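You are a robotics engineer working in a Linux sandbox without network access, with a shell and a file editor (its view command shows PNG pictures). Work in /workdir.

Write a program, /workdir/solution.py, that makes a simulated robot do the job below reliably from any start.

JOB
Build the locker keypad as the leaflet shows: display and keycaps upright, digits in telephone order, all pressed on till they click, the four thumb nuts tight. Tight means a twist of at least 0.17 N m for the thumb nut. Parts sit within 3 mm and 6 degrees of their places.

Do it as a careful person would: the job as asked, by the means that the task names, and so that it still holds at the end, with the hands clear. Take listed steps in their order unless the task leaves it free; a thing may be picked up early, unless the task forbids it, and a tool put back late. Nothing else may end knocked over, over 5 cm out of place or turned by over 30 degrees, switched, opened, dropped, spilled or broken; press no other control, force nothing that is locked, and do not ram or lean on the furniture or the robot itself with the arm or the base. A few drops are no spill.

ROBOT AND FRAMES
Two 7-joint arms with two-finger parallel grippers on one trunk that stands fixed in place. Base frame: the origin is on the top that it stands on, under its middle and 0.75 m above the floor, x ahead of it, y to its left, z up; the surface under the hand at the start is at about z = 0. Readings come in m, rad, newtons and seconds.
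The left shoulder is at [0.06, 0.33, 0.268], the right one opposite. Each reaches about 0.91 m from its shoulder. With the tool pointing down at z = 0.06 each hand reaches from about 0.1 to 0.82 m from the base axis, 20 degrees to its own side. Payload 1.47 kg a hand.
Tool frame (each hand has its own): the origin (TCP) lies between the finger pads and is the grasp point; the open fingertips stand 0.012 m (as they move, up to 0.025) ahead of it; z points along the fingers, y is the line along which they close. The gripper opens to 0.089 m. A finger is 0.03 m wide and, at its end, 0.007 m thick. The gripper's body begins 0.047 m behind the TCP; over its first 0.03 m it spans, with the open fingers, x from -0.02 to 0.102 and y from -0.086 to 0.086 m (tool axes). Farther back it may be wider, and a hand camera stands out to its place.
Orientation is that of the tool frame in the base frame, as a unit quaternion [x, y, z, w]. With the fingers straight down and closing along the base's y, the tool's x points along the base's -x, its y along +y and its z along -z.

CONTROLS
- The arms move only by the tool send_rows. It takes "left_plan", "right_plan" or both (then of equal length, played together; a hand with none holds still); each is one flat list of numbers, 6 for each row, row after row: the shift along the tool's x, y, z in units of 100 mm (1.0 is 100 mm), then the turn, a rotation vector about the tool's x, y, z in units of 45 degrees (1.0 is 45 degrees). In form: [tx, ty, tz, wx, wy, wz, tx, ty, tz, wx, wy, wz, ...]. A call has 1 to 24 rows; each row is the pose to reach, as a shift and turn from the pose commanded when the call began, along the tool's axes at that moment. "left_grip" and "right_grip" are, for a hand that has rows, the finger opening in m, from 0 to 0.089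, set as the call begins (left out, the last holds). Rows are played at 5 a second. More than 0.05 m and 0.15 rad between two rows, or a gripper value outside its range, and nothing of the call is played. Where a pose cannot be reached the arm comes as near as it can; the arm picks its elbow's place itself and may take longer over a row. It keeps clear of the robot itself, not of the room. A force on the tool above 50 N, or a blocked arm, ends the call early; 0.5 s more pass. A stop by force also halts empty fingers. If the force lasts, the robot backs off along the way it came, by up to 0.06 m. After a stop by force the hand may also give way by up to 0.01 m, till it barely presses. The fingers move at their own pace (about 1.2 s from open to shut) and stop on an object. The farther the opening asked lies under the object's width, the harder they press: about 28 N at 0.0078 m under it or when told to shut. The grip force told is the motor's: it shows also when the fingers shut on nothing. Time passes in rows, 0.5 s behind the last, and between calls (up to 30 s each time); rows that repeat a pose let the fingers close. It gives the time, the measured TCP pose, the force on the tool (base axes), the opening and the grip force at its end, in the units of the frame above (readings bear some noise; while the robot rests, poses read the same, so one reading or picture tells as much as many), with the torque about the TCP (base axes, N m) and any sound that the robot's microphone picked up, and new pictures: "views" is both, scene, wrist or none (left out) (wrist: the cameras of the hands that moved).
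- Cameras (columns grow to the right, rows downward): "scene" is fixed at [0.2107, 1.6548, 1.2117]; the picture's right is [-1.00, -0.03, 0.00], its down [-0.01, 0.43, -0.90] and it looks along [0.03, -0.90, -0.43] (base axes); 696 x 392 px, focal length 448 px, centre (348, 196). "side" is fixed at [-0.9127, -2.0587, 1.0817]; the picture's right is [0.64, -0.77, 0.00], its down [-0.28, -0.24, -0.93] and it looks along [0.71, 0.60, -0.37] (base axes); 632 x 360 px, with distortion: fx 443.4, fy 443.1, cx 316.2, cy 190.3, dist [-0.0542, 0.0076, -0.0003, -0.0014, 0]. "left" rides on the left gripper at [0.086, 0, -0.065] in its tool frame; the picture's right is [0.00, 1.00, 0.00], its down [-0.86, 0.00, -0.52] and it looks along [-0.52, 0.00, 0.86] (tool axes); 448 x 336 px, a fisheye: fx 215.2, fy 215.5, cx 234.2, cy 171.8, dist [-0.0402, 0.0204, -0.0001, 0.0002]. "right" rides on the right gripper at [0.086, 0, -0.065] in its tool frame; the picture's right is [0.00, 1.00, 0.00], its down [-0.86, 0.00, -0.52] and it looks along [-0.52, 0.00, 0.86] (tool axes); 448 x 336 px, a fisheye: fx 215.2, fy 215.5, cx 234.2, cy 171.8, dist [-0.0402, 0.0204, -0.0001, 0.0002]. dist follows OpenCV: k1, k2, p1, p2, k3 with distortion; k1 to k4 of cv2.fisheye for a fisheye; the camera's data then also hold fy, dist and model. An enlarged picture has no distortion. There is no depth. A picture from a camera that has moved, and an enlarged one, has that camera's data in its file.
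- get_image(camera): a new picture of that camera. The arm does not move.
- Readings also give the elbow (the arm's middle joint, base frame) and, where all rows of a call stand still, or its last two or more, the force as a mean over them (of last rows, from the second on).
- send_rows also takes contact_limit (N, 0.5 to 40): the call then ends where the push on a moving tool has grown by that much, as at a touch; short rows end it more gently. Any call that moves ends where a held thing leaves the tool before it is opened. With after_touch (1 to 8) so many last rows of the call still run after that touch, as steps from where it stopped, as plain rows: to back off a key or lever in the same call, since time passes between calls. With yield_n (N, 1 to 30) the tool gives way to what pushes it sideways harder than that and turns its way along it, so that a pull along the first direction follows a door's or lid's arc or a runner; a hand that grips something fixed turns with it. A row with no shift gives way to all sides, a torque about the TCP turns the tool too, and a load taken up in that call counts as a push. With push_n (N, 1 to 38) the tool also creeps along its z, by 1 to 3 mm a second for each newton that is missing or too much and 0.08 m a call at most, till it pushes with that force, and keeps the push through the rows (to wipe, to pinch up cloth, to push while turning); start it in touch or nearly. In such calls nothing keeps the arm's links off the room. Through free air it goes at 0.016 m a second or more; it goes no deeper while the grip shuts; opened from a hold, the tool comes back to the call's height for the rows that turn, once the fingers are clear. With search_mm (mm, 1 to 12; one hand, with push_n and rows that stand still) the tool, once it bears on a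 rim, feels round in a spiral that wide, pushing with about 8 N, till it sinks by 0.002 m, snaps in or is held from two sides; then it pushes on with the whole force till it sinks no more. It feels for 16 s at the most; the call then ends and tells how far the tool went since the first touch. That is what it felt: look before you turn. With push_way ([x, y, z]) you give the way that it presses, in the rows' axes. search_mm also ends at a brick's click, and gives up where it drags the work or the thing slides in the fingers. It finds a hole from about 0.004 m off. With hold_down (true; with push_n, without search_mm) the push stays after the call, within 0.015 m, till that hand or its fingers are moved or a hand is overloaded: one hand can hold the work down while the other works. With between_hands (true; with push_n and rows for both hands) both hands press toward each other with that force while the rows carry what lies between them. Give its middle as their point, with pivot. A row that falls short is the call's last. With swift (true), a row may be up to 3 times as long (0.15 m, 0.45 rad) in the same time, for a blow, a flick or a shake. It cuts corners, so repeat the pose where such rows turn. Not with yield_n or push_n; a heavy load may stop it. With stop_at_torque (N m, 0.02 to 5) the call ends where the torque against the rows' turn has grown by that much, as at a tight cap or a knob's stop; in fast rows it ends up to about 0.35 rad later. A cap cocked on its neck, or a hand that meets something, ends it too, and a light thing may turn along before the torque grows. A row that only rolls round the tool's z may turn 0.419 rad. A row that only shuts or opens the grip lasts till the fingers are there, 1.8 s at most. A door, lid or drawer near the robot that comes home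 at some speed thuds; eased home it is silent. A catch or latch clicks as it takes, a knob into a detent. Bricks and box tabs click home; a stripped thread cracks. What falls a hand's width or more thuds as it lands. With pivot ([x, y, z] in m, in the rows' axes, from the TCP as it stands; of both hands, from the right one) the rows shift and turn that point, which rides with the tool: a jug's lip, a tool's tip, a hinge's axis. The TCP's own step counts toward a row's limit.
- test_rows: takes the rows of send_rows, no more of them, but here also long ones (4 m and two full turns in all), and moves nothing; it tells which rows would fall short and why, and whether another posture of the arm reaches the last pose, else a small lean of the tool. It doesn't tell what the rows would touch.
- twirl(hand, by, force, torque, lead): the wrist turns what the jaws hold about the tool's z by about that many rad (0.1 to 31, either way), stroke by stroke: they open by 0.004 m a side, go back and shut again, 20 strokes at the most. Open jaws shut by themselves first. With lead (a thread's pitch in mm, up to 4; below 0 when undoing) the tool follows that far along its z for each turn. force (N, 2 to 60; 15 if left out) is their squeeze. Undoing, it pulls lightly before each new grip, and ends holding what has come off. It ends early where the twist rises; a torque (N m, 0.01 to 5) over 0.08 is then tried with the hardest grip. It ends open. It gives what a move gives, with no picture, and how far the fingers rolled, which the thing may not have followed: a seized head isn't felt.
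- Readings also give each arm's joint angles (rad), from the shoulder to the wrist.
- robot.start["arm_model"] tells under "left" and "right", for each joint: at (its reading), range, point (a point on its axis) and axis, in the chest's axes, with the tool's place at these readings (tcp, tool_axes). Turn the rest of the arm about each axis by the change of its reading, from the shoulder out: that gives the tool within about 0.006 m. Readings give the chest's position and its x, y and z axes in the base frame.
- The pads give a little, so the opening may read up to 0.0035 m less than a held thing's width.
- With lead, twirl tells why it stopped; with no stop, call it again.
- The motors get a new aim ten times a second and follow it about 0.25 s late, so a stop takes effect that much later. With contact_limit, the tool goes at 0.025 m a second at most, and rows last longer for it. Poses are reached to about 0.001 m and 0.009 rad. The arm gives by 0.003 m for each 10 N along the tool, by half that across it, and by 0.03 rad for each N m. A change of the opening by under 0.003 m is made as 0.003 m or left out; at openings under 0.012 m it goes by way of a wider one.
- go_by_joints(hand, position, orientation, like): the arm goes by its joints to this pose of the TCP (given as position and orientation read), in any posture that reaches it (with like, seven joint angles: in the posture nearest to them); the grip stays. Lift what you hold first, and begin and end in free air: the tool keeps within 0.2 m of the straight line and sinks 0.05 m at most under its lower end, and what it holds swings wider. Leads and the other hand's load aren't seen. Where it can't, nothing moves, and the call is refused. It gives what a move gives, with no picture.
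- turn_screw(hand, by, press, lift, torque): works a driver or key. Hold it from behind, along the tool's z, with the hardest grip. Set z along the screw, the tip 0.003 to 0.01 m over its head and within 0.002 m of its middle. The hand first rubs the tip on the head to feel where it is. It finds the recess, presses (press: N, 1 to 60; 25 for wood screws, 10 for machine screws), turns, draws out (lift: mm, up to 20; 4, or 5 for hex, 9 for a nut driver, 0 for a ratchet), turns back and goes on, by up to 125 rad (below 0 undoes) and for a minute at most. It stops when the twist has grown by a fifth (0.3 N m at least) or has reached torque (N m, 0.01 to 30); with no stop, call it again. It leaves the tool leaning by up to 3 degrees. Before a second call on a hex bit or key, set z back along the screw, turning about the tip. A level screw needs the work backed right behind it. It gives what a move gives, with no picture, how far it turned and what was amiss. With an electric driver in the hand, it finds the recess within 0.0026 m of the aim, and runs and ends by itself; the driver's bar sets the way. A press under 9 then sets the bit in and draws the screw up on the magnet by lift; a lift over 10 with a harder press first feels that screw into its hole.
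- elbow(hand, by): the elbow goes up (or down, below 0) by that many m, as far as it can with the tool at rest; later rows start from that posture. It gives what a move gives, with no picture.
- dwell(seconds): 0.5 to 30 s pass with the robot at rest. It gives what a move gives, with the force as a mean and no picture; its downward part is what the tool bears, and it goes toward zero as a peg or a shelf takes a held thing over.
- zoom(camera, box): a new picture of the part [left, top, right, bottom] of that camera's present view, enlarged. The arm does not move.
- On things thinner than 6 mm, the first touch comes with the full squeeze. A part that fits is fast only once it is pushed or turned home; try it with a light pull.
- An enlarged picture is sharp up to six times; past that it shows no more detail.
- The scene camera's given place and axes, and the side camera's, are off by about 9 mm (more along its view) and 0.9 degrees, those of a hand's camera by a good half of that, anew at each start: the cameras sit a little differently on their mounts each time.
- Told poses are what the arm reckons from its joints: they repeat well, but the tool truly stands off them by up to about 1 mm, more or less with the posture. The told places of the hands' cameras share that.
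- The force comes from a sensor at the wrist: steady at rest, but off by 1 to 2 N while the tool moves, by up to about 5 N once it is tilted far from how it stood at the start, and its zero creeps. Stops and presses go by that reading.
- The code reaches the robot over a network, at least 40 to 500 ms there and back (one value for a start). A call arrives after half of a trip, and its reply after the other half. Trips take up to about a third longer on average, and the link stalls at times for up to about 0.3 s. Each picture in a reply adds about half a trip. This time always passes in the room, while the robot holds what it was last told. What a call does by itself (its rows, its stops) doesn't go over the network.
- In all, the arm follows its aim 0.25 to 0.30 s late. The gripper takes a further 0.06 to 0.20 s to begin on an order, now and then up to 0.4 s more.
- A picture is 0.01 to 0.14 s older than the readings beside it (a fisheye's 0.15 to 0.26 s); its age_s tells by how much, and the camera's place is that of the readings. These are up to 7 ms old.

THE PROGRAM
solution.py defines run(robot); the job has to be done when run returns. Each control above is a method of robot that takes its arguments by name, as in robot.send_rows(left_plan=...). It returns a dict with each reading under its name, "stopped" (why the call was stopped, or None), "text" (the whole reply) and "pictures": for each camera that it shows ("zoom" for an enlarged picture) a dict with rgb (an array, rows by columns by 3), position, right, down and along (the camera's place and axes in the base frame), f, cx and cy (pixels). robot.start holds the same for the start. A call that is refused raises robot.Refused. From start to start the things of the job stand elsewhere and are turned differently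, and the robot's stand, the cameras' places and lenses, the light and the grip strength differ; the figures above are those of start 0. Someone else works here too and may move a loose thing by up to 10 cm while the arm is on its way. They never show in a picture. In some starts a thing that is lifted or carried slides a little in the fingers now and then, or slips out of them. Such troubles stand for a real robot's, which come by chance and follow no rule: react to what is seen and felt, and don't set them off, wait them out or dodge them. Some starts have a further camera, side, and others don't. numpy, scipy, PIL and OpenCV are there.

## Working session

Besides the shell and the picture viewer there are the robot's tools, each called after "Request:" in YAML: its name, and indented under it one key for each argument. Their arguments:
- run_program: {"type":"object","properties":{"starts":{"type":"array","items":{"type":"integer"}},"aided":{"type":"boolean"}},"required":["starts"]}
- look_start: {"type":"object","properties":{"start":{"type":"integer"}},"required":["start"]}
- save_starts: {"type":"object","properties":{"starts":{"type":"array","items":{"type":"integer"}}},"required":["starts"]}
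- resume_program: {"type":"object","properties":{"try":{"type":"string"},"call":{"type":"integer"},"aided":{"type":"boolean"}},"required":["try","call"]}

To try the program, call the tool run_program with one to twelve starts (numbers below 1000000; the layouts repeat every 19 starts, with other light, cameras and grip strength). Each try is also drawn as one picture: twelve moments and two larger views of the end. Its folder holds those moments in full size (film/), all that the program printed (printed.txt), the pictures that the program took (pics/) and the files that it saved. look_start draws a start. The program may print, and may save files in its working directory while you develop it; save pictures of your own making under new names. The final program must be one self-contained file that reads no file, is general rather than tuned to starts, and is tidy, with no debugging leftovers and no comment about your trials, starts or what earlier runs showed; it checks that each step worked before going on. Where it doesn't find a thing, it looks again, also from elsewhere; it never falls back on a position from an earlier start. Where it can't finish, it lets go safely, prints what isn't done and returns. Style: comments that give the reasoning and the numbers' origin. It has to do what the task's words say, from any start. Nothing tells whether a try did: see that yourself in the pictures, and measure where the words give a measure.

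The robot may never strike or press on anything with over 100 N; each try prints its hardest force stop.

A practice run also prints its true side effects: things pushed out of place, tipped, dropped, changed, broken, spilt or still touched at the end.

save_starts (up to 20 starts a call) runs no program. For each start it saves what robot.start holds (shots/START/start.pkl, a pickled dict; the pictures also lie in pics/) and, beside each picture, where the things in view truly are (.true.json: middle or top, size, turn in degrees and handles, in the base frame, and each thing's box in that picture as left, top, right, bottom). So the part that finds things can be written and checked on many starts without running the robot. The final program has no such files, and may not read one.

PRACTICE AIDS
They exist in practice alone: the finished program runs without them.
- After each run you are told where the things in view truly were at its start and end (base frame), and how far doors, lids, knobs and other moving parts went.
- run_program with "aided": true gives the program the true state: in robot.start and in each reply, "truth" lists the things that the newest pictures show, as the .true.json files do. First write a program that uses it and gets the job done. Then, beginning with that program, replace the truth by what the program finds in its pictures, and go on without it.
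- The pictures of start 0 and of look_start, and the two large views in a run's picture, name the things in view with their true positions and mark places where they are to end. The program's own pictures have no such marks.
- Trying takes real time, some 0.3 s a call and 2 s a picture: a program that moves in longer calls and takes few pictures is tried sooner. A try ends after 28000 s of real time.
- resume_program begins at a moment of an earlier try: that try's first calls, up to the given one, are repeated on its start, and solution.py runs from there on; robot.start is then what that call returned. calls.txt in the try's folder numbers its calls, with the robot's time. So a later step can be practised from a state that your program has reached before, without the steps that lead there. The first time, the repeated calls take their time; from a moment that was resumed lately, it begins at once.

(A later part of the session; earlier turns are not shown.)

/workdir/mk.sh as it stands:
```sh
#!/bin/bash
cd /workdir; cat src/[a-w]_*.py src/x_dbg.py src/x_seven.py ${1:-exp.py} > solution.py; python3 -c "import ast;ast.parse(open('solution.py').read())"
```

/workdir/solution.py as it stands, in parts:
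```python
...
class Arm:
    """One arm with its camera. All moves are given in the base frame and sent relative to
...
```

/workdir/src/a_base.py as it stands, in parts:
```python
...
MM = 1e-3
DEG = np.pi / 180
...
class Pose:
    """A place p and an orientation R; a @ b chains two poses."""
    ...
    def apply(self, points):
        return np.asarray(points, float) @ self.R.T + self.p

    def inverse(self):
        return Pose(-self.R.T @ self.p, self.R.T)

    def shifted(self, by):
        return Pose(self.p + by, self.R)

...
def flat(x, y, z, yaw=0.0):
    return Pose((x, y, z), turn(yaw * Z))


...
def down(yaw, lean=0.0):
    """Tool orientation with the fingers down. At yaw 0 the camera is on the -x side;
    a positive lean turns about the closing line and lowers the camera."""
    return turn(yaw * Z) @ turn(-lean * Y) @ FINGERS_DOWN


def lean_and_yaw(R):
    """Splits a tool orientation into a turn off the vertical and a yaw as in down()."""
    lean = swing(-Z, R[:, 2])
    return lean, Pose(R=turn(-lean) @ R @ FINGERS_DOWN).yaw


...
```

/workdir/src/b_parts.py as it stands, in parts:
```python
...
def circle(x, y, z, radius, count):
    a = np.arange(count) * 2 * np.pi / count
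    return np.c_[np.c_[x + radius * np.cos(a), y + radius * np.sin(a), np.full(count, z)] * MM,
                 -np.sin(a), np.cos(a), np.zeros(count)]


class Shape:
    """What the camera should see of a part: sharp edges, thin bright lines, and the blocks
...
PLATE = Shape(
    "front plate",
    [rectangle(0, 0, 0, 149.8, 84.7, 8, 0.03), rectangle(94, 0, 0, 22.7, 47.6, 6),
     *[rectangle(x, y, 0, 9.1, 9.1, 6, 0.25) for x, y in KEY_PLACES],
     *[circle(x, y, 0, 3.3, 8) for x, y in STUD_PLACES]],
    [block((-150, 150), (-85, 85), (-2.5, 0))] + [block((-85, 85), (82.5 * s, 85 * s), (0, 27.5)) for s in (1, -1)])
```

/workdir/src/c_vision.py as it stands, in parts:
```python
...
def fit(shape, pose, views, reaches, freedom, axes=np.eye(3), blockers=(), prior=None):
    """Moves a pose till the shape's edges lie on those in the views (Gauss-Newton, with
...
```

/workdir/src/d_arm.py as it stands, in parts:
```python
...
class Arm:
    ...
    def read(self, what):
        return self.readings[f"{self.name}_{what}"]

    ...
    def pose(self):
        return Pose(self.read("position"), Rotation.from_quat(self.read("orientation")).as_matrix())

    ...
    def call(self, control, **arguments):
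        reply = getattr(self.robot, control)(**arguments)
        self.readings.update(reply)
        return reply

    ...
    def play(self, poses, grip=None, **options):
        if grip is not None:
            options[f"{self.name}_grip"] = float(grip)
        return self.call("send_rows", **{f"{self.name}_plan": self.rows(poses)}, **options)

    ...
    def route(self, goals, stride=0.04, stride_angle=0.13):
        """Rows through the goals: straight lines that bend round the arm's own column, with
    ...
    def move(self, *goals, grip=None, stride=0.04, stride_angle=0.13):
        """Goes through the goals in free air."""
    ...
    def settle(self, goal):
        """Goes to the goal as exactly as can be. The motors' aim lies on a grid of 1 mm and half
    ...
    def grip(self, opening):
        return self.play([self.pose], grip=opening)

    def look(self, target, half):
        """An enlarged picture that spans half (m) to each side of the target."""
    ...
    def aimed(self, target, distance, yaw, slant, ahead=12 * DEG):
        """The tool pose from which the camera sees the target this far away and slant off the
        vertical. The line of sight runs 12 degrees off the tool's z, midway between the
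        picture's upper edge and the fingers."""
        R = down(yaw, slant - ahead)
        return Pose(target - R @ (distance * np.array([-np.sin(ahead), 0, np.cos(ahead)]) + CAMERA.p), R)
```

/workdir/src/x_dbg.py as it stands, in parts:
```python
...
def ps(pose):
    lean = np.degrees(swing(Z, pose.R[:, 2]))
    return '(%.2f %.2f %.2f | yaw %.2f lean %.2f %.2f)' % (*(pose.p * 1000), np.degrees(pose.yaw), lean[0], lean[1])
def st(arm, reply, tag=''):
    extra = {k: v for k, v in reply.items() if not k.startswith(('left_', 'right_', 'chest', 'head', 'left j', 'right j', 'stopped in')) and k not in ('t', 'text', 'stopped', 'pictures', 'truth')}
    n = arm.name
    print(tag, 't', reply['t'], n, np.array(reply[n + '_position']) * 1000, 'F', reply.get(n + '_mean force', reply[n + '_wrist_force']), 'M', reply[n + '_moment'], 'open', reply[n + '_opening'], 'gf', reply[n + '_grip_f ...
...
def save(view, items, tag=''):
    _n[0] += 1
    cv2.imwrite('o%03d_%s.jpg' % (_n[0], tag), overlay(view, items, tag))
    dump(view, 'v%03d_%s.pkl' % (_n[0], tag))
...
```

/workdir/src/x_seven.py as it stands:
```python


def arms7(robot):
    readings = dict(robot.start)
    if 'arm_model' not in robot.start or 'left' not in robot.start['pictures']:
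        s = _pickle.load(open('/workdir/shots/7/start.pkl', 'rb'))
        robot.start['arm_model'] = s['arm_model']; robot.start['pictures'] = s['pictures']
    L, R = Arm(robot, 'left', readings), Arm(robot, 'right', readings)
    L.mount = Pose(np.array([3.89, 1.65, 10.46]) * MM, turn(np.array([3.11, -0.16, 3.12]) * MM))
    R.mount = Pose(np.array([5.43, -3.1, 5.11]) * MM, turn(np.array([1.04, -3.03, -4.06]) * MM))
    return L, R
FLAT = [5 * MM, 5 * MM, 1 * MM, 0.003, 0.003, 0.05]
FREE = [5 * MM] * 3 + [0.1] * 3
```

View /workdir/runs/019_start7/film.png

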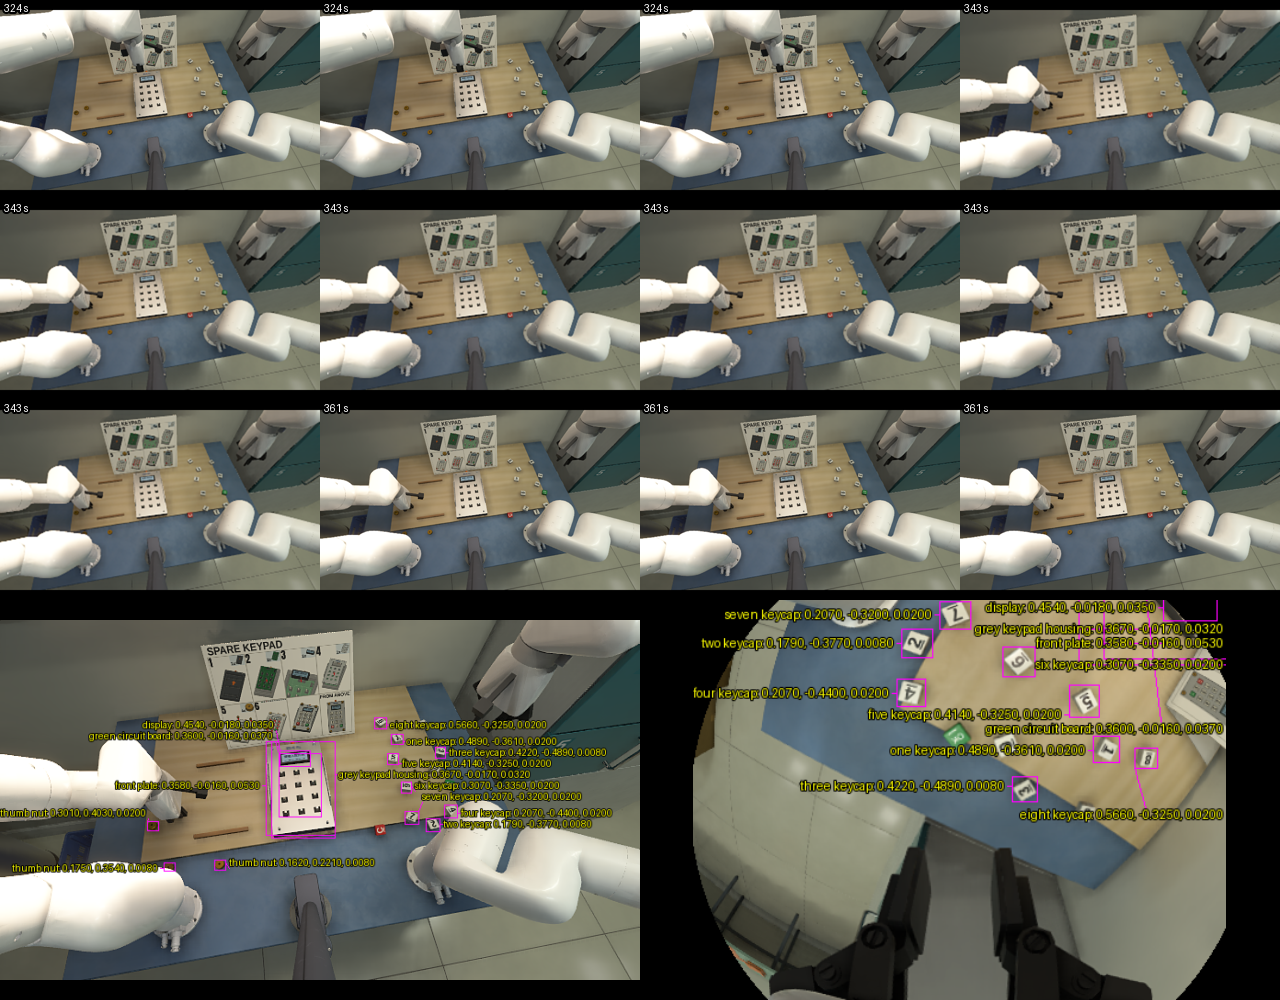

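```bash
cd /workdir && cat > exp.py <<'EOF'

NUT = Shape('nut', [circle(0, 0, 0, 12, 24), circle(0, 0, 0, 2.5, 10)], [])
def run(robot):
    L, R = arms7(robot)
    plate = flat(0.35805, -0.01698, 0.04019, -1.12 * DEG)
    n = flat(0.322, 0.349, 0.027)
    L.move(L.aimed(n.p, 0.16, 90 * DEG, 10 * DEG), grip=0.04)
    v = L.look(n.p, 0.03)
    n, s = fit(NUT, n, [v], (20, 12, 8, 4, 2), [5 * MM, 5 * MM, .3 * MM, .001, .001, .001]); print(ps(n), s)
    g = Pose(n.p + (0.0247 - 0.010) * Z, down(90 * DEG))
    L.settle(g.shifted(0.02 * Z))
    st(L, L.play(L.route([L.pose.shifted(-0.02 * Z)], 0.004), contact_limit=5), 'down')
    st(L, L.grip(0.01), 'grip')
    held = L.pose.inverse() @ n
    L.move(L.pose.shifted(0.07 * Z), stride=0.02)
    seat = plate @ Pose((0.137, 0.066, 0.015))
    L.move(seat.shifted(0.05 * Z) @ held.inverse()); L.move(seat.shifted(0.02 * Z) @ held.inverse())
    v = L.look(L.pose.apply([0.0, 0, 0.025]), 0.03)
    n, s = fit(NUT, L.pose @ held, [v], (12, 8, 4, 2), [3 * MM, 3 * MM, .3 * MM, .001, .001, .001]); print('in hand', ps(L.pose @ held), ps(n), s); save(v, [(NUT, n)], 'held')
    print('held', (L.pose.inverse() @ n).p * 1000, held.p * 1000)
    held = L.pose.inverse() @ n
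    v = L.look(L.pose.apply([0.03, 0, 0.04]), 0.15)
    plate, s = fit(PLATE, plate, [v], (6, 4, 2, 1.5), FLAT); print(ps(plate), s); save(v, [(PLATE, plate)], 'plate')
    seat = plate @ Pose((0.137, 0.066, 0.015))
    L.settle(seat.shifted(0.017 * Z) @ held.inverse()); print('rel', ps(seat.inverse() @ L.pose @ held))
    st(L, L.play(L.route([L.pose.shifted(-0.02 * Z)], 0.001), contact_limit=4), 'down'); print('rel', ps(seat.inverse() @ L.pose @ held))
    st(L, L.play([L.pose] * 6, push_n=5), 'push'); print('rel', ps(seat.inverse() @ L.pose @ held))
    for by in (1.0, 2.0, 31, 31, 3):
        r = L.call('twirl', hand='left', by=by, torque=0.25, lead=0.8); st(L, r, 'twirl'); print('rel', ps(seat.inverse() @ L.pose @ held), L.read('joint angles'), r['stopped'])
        save(L.look(L.pose.apply([0.0, 0, 0.025]), 0.03), [], 'tw')
EOF
./mk.sh
```

```text
(no output)
```

Request:
resume_program:
  try: "017_start7"
  call: 177

```text
start 7: the program ran to its end; ended at 519 s after 24 calls; force stops 0; side effects: none; picture: runs/020_start7/film.png
truly, at the start (base frame, m): grey keypad housing middle [0.37, -0.02, 0.032], turned -90.0 degrees; green circuit board middle [0.36, -0.21, 0.025], turned -90.0 degrees; front plate middle [0.37, 0.215, 0.035], turned -90.0 degrees; display middle [0.404, 0.376, 0.021], turned 80.0 degrees; thumb nut middle [0.301, 0.403, 0.02], turned -160.0 degrees; thumb nut middle [0.322, 0.349, 0.02], turned 109.0 degrees; thumb nut middle [0.162, 0.221, 0.008], turned -110.0 degrees; thumb nut middle [0.175, 0.354, 0.008], turned -17.0 degrees; one keycap middle [0.489, -0.361, 0.02], turned -79.0 degrees; two keycap middle [0.179, -0.377, 0.008], turned 95.0 degrees; three keycap middle [0.422, -0.489, 0.008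], turned 154.0 degrees; four keycap middle [0.207, -0.44, 0.02], turned -169.0 degrees; five keycap middle [0.414, -0.325, 0.02], turned -113.0 degrees; six keycap middle [0.307, -0.335, 0.02], turned 162.0 degrees; seven keycap middle [0.207, -0.32, 0.02], turned -127.0 degrees; eight keycap middle [0.566, -0.325, 0.02], turned -151.0 degrees
truly, at the end (base frame, m): grey keypad housing middle [0.367, -0.016, 0.032], turned -91.0 degrees; green circuit board middle [0.359, -0.016, 0.037], turned -91.0 degrees; front plate middle [0.358, -0.016, 0.053], turned -91.0 degrees; display middle [0.453, -0.017, 0.035], turned -91.0 degrees; thumb nut middle [0.301, 0.403, 0.02], turned -160.0 degrees; thumb nut middle [0.497, 0.048, 0.049], turned 109.0 degrees; thumb nut middle [0.162, 0.221, 0.008], turned -110.0 degrees; thumb nut middle [0.175, 0.354, 0.008], turned -17.0 degrees; one keycap middle [0.489, -0.361, 0.02], turned -79.0 degrees; two keycap middle [0.179, -0.377, 0.008], turned 95.0 degrees; three keycap middle [0.422, -0.489, 0.008], turned 154.0 degrees; four keycap middle [0.207, -0.44, 0.02], turned -169.0 degrees; five keycap middle [0.414, -0.325, 0.02], turned -113.0 degrees; six keycap middle [0.307, -0.335, 0.02], turned 162.0 degrees; seven keycap middle [0.207, -0.32, 0.02], turned -127.0 degrees; eight keycap middle [0.566, -0.325, 0.02], turned -151.0 degrees
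(320.97 348.76 26.99 | yaw -0.00 lean -0.00 -0.00) 0.7941176470588235
down t 330.6 left [321.4 349.1  41.6] F [0.9, 0.3, 0.7] M [-0.05, 0.13, 0.0] open 0.04 gf 0.0  
grip t 332.2 left [321.1 349.1  41.5] F [0.79, 0.35, 0.84] M [-0.04, 0.15, 0.0] open 0.0248 gf 27.7  
in hand (496.59 46.28 75.69 | yaw -1.13 lean 0.08 -0.08) (496.40 45.96 75.68 | yaw -1.13 lean 0.08 -0.08) 0.5588235294117647
held [ 0.65  0.25 14.52] [ 0.32  0.06 14.51]
(357.86 -16.36 40.15 | yaw -1.08 lean -0.01 0.01) 0.9466666666666667
rel (0.37 0.02 16.96 | yaw 0.11 lean 0.09 0.07)
down t 344.7 left [497.1  48.   75.1] F [1.7, 0.2, 0.7] M [-0.01, 0.05, 0.02] open 0.0248 gf 28.0 STOP stopped in row 14 (left hand): the force on the tool changed by as much as was asked; the  
rel (0.68 0.35 5.45 | yaw 0.11 lean 0.17 -0.01)
push t 346.6 left [497.1  48.   75. ] F [1.93, 0.7, 3.84] M [0.01, 0.15, 0.01] open 0.0248 gf 27.7  
rel (0.71 0.33 5.35 | yaw 0.11 lean 0.09 -0.09)
twirl t 352.9 left [496.1  48.1  72.8] F [1.0, 0.02, 1.13] M [0.0, 0.12, -0.01] open 0.038 gf 0.0  {'fingers rolled': 0.995, 'strokes': 1}
rel (-0.77 0.89 3.16 | yaw -57.29 lean -0.25 0.12) [0.304, 0.391, 0.283, 2.026, -0.15, 0.749, -1.915] None
twirl t 368.3 left [497.   47.9  72.8] F [0.84, -0.02, 0.13] M [0.0, 0.13, 0.0] open 0.038 gf 0.1  {'fingers rolled': 2.007, 'strokes': 2}
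rel (0.24 1.37 3.16 | yaw -111.24 lean -0.14 0.57) [0.087, 0.435, 0.517, 2.011, -0.297, 0.778, -2.758] None
twirl t 432.1 left [497.2  47.9  71.9] F [0.55, 0.2, 0.12] M [-0.03, 0.07, 0.01] open 0.0361 gf 0.2  {'fingers rolled': 16.057, 'strokes': 6}
rel (0.66 1.51 2.26 | yaw -131.82 lean -0.17 0.57) [-0.131, 0.515, 0.757, 1.998, -0.476, 0.822, -2.995] None
twirl t 494.5 left [497.2  47.6  70.3] F [0.11, 0.29, 0.28] M [-0.06, 0.02, 0.0] open 0.0361 gf 0.2  {'fingers rolled': 15.708, 'strokes': 6}
rel (0.73 1.38 0.66 | yaw -131.93 lean 0.47 0.32) [-0.161, 0.539, 0.799, 1.991, -0.531, 0.84, -2.955] None
twirl t 518.6 left [496.9  47.8  70.3] F [0.14, 0.42, 0.36] M [-0.05, 0.01, 0.0] open 0.0361 gf 0.0  {'fingers rolled': 3.002, 'strokes': 3}
rel (0.35 1.58 0.67 | yaw -124.39 lean 0.67 0.27) [-0.145, 0.531, 0.782, 1.991, -0.517, 0.838, -2.831] None
```

```bash
cd /workdir && cat runs/020_start7/printed.txt | cut -c1-330
```

```text
(320.97 348.76 26.99 | yaw -0.00 lean -0.00 -0.00) 0.7941176470588235
down t 330.6 left [321.4 349.1  41.6] F [0.9, 0.3, 0.7] M [-0.05, 0.13, 0.0] open 0.04 gf 0.0  
grip t 332.2 left [321.1 349.1  41.5] F [0.79, 0.35, 0.84] M [-0.04, 0.15, 0.0] open 0.0248 gf 27.7  
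in hand (496.59 46.28 75.69 | yaw -1.13 lean 0.08 -0.08) (496.40 45.96 75.68 | yaw -1.13 lean 0.08 -0.08) 0.5588235294117647
held [ 0.65  0.25 14.52] [ 0.32  0.06 14.51]
(357.86 -16.36 40.15 | yaw -1.08 lean -0.01 0.01) 0.9466666666666667
rel (0.37 0.02 16.96 | yaw 0.11 lean 0.09 0.07)
down t 344.7 left [497.1  48.   75.1] F [1.7, 0.2, 0.7] M [-0.01, 0.05, 0.02] open 0.0248 gf 28.0 STOP stopped in row 14 (left hand): the force on the tool changed by as much as was asked; the  
rel (0.68 0.35 5.45 | yaw 0.11 lean 0.17 -0.01)
push t 346.6 left [497.1  48.   75. ] F [1.93, 0.7, 3.84] M [0.01, 0.15, 0.01] open 0.0248 gf 27.7  
rel (0.71 0.33 5.35 | yaw 0.11 lean 0.09 -0.09)
twirl t 352.9 left [496.1  48.1  72.8] F [1.0, 0.02, 1.13] M [0.0, 0.12, -0.01] open 0.038 gf 0.0  {'fingers rolled': 0.995, 'strokes': 1}
rel (-0.77 0.89 3.16 | yaw -57.29 lean -0.25 0.12) [0.304, 0.391, 0.283, 2.026, -0.15, 0.749, -1.915] None
twirl t 368.3 left [497.   47.9  72.8] F [0.84, -0.02, 0.13] M [0.0, 0.13, 0.0] open 0.038 gf 0.1  {'fingers rolled': 2.007, 'strokes': 2}
rel (0.24 1.37 3.16 | yaw -111.24 lean -0.14 0.57) [0.087, 0.435, 0.517, 2.011, -0.297, 0.778, -2.758] None
twirl t 432.1 left [497.2  47.9  71.9] F [0.55, 0.2, 0.12] M [-0.03, 0.07, 0.01] open 0.0361 gf 0.2  {'fingers rolled': 16.057, 'strokes': 6}
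rel (0.66 1.51 2.26 | yaw -131.82 lean -0.17 0.57) [-0.131, 0.515, 0.757, 1.998, -0.476, 0.822, -2.995] None
twirl t 494.5 left [497.2  47.6  70.3] F [0.11, 0.29, 0.28] M [-0.06, 0.02, 0.0] open 0.0361 gf 0.2  {'fingers rolled': 15.708, 'strokes': 6}
rel (0.73 1.38 0.66 | yaw -131.93 lean 0.47 0.32) [-0.161, 0.539, 0.799, 1.991, -0.531, 0.84, -2.955] None
twirl t 518.6 left [496.9  47.8  70.3] F [0.14, 0.42, 0.36] M [-0.05, 0.01, 0.0] open 0.0361 gf 0.0  {'fingers rolled': 3.002, 'strokes': 3}
rel (0.35 1.58 0.67 | yaw -124.39 lean 0.67 0.27) [-0.145, 0.531, 0.782, 1.991, -0.517, 0.838, -2.831] None
```

View /workdir/runs/020_start7/film.png

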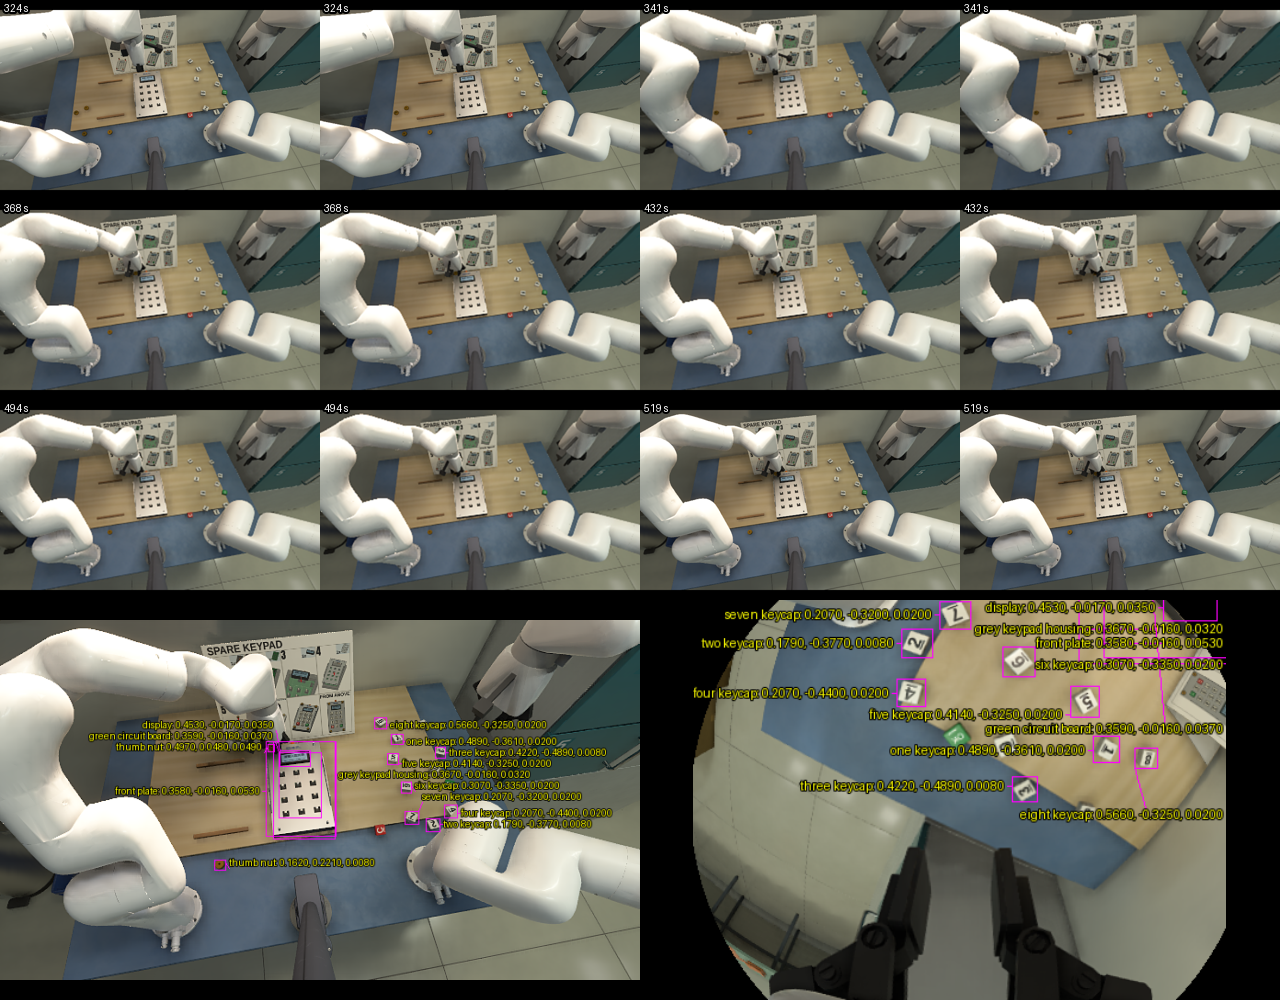

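```bash
cd /workdir && cat > exp.py <<'EOF'

import time
NUT = Shape('nut', [circle(0, 0, 0, 12, 24), circle(0, 0, 0, 2.5, 10)], [])
def run(robot):
    t0 = time.time()
    L, R = arms7(robot)
    plate = flat(0.35805, -0.01698, 0.04019, -1.12 * DEG)
    n = flat(0.322, 0.349, 0.027)
    L.move(L.aimed(n.p, 0.16, 90 * DEG, 10 * DEG), grip=0.04)
    v = L.look(n.p, 0.03)
    n, s = fit(NUT, n, [v], (20, 12, 8, 4, 2), [5 * MM, 5 * MM, .3 * MM, .001, .001, .001]); print(ps(n), s)
    g = Pose(n.p + (0.0247 - 0.009) * Z, down(135 * DEG))
    L.settle(g.shifted(0.02 * Z))
    st(L, L.play(L.route([L.pose.shifted(-0.02 * Z)], 0.004), contact_limit=5), 'down')
    st(L, L.grip(0.01), 'grip')
    held = L.pose.inverse() @ n
    L.move(L.pose.shifted(0.07 * Z), stride=0.02)
    seat = plate @ Pose((0.137, 0.066, 0.015))
    L.move(seat.shifted(0.05 * Z) @ held.inverse()); L.move(seat.shifted(0.02 * Z) @ held.inverse())
    v = L.look(L.pose.apply([0.0, 0, 0.025]), 0.03)
    n, s = fit(NUT, L.pose @ held, [v], (12, 8, 4, 2), [3 * MM, 3 * MM, .3 * MM, .001, .001, .001]); print('in hand', ps(L.pose @ held), ps(n), s); save(v, [(NUT, n)], 'held')
    held = L.pose.inverse() @ n
    v = L.look(L.pose.apply([0.03, 0, 0.04]), 0.15)
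    plate, s = fit(PLATE, plate, [v], (6, 4, 2, 1.5), FLAT); print(ps(plate), s); save(v, [(PLATE, plate)], 'plate')
    seat = plate @ Pose((0.137, 0.066, 0.015))
    L.settle(seat.shifted(0.017 * Z) @ held.inverse()); print('rel', ps(seat.inverse() @ L.pose @ held))
    st(L, L.play(L.route([L.pose.shifted(-0.02 * Z)], 0.001), contact_limit=4), 'down'); print('rel', ps(seat.inverse() @ L.pose @ held))
    c = np.r_[(L.pose @ held).p[:2], L.pose.p[2]]
    def arc(c, a, b, step):
        return [Pose(c, down(y * DEG)) for y in np.linspace(a, b, int(np.ceil(abs(b - a) / step)) + 1)[1:]]
    print('real', time.time() - t0); t0 = time.time()
    for k in range(24):
        r = L.play(arc(c, 135, -15, 22), stop_at_torque=0.1); st(L, r, 'fwd%d' % k)
        if r['stopped']: break
        L.grip(0.033)
        c[2] -= 0.0003
        L.play(arc(c, -15, 135, 22)); L.grip(0.02)
    print('real', time.time() - t0, lean_and_yaw(L.pose.R)[1] / DEG)
    save(L.look(L.pose.apply([0.0, 0, 0.025]), 0.03), [], 'tw')
    y = lean_and_yaw(L.pose.R)[1] / DEG
    L.grip(0.033); L.play(arc(c, y, 135, 22)); st(L, L.grip(0.02), 'regrip')
    for k in range(30):
        r = L.call('send_rows', left_plan=[0, 0, 0, 0, 0, 0.08] * 3); st(L, r, 'yaw %.1f' % (lean_and_yaw(L.pose.R)[1] / DEG))
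    save(L.look(L.pose.apply([0.0, 0, 0.025]), 0.03), [], 'tw')
EOF
./mk.sh
```

```text
(no output)
```

Request:
resume_program:
  try: "017_start7"
  call: 177

```text
start 7: the program crashed; ended at 396 s after 41 calls; force stops 0; side effects: none; picture: runs/021_start7/film.png
truly, at the start (base frame, m): grey keypad housing middle [0.37, -0.02, 0.032], turned -90.0 degrees; green circuit board middle [0.36, -0.21, 0.025], turned -90.0 degrees; front plate middle [0.37, 0.215, 0.035], turned -90.0 degrees; display middle [0.404, 0.376, 0.021], turned 80.0 degrees; thumb nut middle [0.301, 0.403, 0.02], turned -160.0 degrees; thumb nut middle [0.322, 0.349, 0.02], turned 109.0 degrees; thumb nut middle [0.162, 0.221, 0.008], turned -110.0 degrees; thumb nut middle [0.175, 0.354, 0.008], turned -17.0 degrees; one keycap middle [0.489, -0.361, 0.02], turned -79.0 degrees; two keycap middle [0.179, -0.377, 0.008], turned 95.0 degrees; three keycap middle [0.422, -0.489, 0.008], turned 154.0 degrees; four keycap middle [0.207, -0.44, 0.02], turned -169.0 degrees; five keycap middle [0.414, -0.325, 0.02], turned -113.0 degrees; six keycap middle [0.307, -0.335, 0.02], turned 162.0 degrees; seven keycap middle [0.207, -0.32, 0.02], turned -127.0 degrees; eight keycap middle [0.566, -0.325, 0.02], turned -151.0 degrees
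truly, at the end (base frame, m): grey keypad housing middle [0.367, -0.016, 0.032], turned -91.0 degrees; green circuit board middle [0.36, -0.016, 0.037], turned -91.0 degrees; front plate middle [0.358, -0.016, 0.053], turned -91.0 degrees; display middle [0.454, -0.017, 0.035], turned -91.0 degrees; thumb nut middle [0.301, 0.403, 0.02], turned -160.0 degrees; thumb nut middle [0.497, 0.048, 0.051], turned 164.0 degrees; thumb nut middle [0.162, 0.221, 0.008], turned -110.0 degrees; thumb nut middle [0.175, 0.354, 0.008], turned -17.0 degrees; one keycap middle [0.489, -0.361, 0.02], turned -79.0 degrees; two keycap middle [0.179, -0.377, 0.008], turned 95.0 degrees; three keycap middle [0.422, -0.489, 0.008], turned 154.0 degrees; four keycap middle [0.207, -0.44, 0.02], turned -169.0 degrees; five keycap middle [0.414, -0.325, 0.02], turned -113.0 degrees; six keycap middle [0.307, -0.335, 0.02], turned 162.0 degrees; seven keycap middle [0.207, -0.32, 0.02], turned -127.0 degrees; eight keycap middle [0.566, -0.325, 0.02], turned -151.0 degrees
(321.32 348.57 27.00 | yaw -0.00 lean 0.00 -0.00) 0.6764705882352942
down t 333.4 left [321.2 348.1  42.2] F [0.8, 0.1, 0.6] M [-0.01, 0.12, 0.01] open 0.04 gf 0.1  
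grip t 334.9 left [321.2 348.1  42.4] F [0.89, 0.06, 0.86] M [-0.05, 0.12, 0.01] open 0.0248 gf 28.1  
in hand (496.42 45.67 75.80 | yaw -0.62 lean 0.00 -0.00) (496.01 44.46 75.83 | yaw -0.62 lean 0.00 -0.00) 0.7352941176470589
(357.95 -16.71 40.41 | yaw -1.05 lean -0.00 0.06) 0.9119718309859155
rel (0.30 0.18 16.46 | yaw -0.08 lean -0.06 0.09)
down t 347.4 left [497.3  47.7  75.9] F [1.2, 0.1, 0.3] M [-0.02, 0.12, -0.01] open 0.0244 gf 27.7 STOP stopped in row 14 (left hand): the force on the tool changed by as much as was asked; the  
rel (0.79 0.23 5.26 | yaw -0.19 lean 0.09 0.15)
real 41.132712602615356
fwd0 t 349.5 left [496.8  47.7  75.7] F [1.2, 3.6, -2.1] M [-0.03, 0.14, 0.02] open 0.0244 gf 27.5  
fwd1 t 357.6 left [496.8  48.   74.6] F [1.2, 3.7, 0.1] M [0.0, 0.12, 0.03] open 0.0239 gf 16.2  
fwd2 t 365.4 left [496.5  47.8  75.4] F [1.0, 3.7, 0.4] M [-0.04, 0.13, 0.02] open 0.0239 gf 17.6  
fwd3 t 372.5 left [497.1  48.   74.2] F [4.5, 0.0, 0.1] M [-0.03, 0.0, 0.03] open 0.0239 gf 17.5  
fwd4 t 379.3 left [496.6  48.   74.4] F [2.4, 2.7, 0.1] M [-0.04, 0.04, 0.01] open 0.0239 gf 16.2  
fwd5 t 386.2 left [496.1  48.1  74.5] F [-1.7, 6.1, 2.2] M [-0.04, 0.18, 0.03] open 0.0239 gf 16.5  
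fwd6 t 393.9 left [495.3  48.1  73.5] F [-1.0, 6.1, 2.2] M [0.13, 0.11, 0.03] open 0.0239 gf 16.9  
Traceback (most recent call last):
  File "solution.py", line 542, in run
    L.play(arc(c, -15, 135, 22)); L.grip(0.02)
    ~~~~~~^^^^^^^^^^^^^^^^^^^^^^
  File "solution.py", line 382, in play
    return self.call("send_rows", **{f"{self.name}_plan": self.rows(poses)}, **options)
           ~~~~~~~~~^^^^^^^^^^^^^^^^^^^^^^^^^^^^^^^^^^^^^^^^^^^^^^^^^^^^^^^^^^^^^^^^^^^
  File "solution.py", line 370, in call
    reply = getattr(self.robot, control)(**arguments)
Refused: row 1 steps farther than a row can; nothing moved
```

```bash
cd /workdir; cat runs/021_start7/printed.txt | cut -c1-230
```

```text
(321.32 348.57 27.00 | yaw -0.00 lean 0.00 -0.00) 0.6764705882352942
down t 333.4 left [321.2 348.1  42.2] F [0.8, 0.1, 0.6] M [-0.01, 0.12, 0.01] open 0.04 gf 0.1  
grip t 334.9 left [321.2 348.1  42.4] F [0.89, 0.06, 0.86] M [-0.05, 0.12, 0.01] open 0.0248 gf 28.1  
in hand (496.42 45.67 75.80 | yaw -0.62 lean 0.00 -0.00) (496.01 44.46 75.83 | yaw -0.62 lean 0.00 -0.00) 0.7352941176470589
(357.95 -16.71 40.41 | yaw -1.05 lean -0.00 0.06) 0.9119718309859155
rel (0.30 0.18 16.46 | yaw -0.08 lean -0.06 0.09)
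down t 347.4 left [497.3  47.7  75.9] F [1.2, 0.1, 0.3] M [-0.02, 0.12, -0.01] open 0.0244 gf 27.7 STOP stopped in row 14 (left hand): the force on the tool changed by as much as was asked; the  
rel (0.79 0.23 5.26 | yaw -0.19 lean 0.09 0.15)
real 41.132712602615356
fwd0 t 349.5 left [496.8  47.7  75.7] F [1.2, 3.6, -2.1] M [-0.03, 0.14, 0.02] open 0.0244 gf 27.5  
fwd1 t 357.6 left [496.8  48.   74.6] F [1.2, 3.7, 0.1] M [0.0, 0.12, 0.03] open 0.0239 gf 16.2  
fwd2 t 365.4 left [496.5  47.8  75.4] F [1.0, 3.7, 0.4] M [-0.04, 0.13, 0.02] open 0.0239 gf 17.6  
fwd3 t 372.5 left [497.1  48.   74.2] F [4.5, 0.0, 0.1] M [-0.03, 0.0, 0.03] open 0.0239 gf 17.5  
fwd4 t 379.3 left [496.6  48.   74.4] F [2.4, 2.7, 0.1] M [-0.04, 0.04, 0.01] open 0.0239 gf 16.2  
fwd5 t 386.2 left [496.1  48.1  74.5] F [-1.7, 6.1, 2.2] M [-0.04, 0.18, 0.03] open 0.0239 gf 16.5  
fwd6 t 393.9 left [495.3  48.1  73.5] F [-1.0, 6.1, 2.2] M [0.13, 0.11, 0.03] open 0.0239 gf 16.9  
Traceback (most recent call last):
  File "solution.py", line 542, in run
    L.play(arc(c, -15, 135, 22)); L.grip(0.02)
    ~~~~~~^^^^^^^^^^^^^^^^^^^^^^
  File "solution.py", line 382, in play
    return self.call("send_rows", **{f"{self.name}_plan": self.rows(poses)}, **options)
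           ~~~~~~~~~^^^^^^^^^^^^^^^^^^^^^^^^^^^^^^^^^^^^^^^^^^^^^^^^^^^^^^^^^^^^^^^^^^^
  File "solution.py", line 370, in call
    reply = getattr(self.robot, control)(**arguments)
Refused: row 1 steps farther than a row can; nothing moved
```

```bash
cd /workdir && ls -la --time-style=full-iso runs/0{17,18,19,20,21}_start7/{solution.py,printed.txt,film.png} | cut -c24-; cat > exp.py <<'EOF'

import time
def run(robot):
    readings = dict(robot.start)
    L, R = Arm(robot, 'left', readings), Arm(robot, 'right', readings)
    def lap(tag, state=[time.time(), 0]):
        print(tag, 'real %.1f sim %.1f' % (time.time() - state[0], readings['t'] - state[1]), time.strftime('%X')); state[:] = time.time(), readings['t']
    lap('start')
    robot.dwell(seconds=10); L.call('dwell', seconds=10); lap('dwell')
    for k in range(10): L.play([L.pose])
    lap('10 calls')
    for k in range(3): L.move(L.pose.shifted(0.1 * Y), stride=0.01); L.move(L.pose.shifted(-0.1 * Y), stride=0.01)
    lap('moves')
    for k in range(5): L.look(L.pose.p - 0.3 * Z, 0.1)
    lap('5 zooms')
    for k in range(5): robot.get_image(camera='left')
    lap('5 images')
EOF
./mk.sh
```

```text
t 1464648 1970-01-01 00:00:00.000000000 +0000 runs/017_start7/film.png
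t    4858 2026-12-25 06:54:16.600390951 +0000 runs/017_start7/printed.txt
t   25404 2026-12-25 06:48:18.054722001 +0000 runs/017_start7/solution.py
t 1427086 1970-01-01 00:00:00.000000000 +0000 runs/018_start7/film.png
t    2779 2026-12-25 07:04:07.361137507 +0000 runs/018_start7/printed.txt
t   25830 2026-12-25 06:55:45.055752130 +0000 runs/018_start7/solution.py
t  959664 1970-01-01 00:00:00.000000000 +0000 runs/019_start7/film.png
t     628 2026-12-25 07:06:07.924480223 +0000 runs/019_start7/printed.txt
t   24096 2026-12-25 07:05:17.030292831 +0000 runs/019_start7/solution.py
t 1047590 1970-01-01 00:00:00.000000000 +0000 runs/020_start7/film.png
t    2189 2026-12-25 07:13:47.905126807 +0000 runs/020_start7/printed.txt
t   25791 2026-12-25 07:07:22.673452552 +0000 runs/020_start7/solution.py
t 1117837 1970-01-01 00:00:00.000000000 +0000 runs/021_start7/film.png
t    2413 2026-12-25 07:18:32.832390951 +0000 runs/021_start7/printed.txt
t   26316 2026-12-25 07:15:59.045772921 +0000 runs/021_start7/solution.py
```

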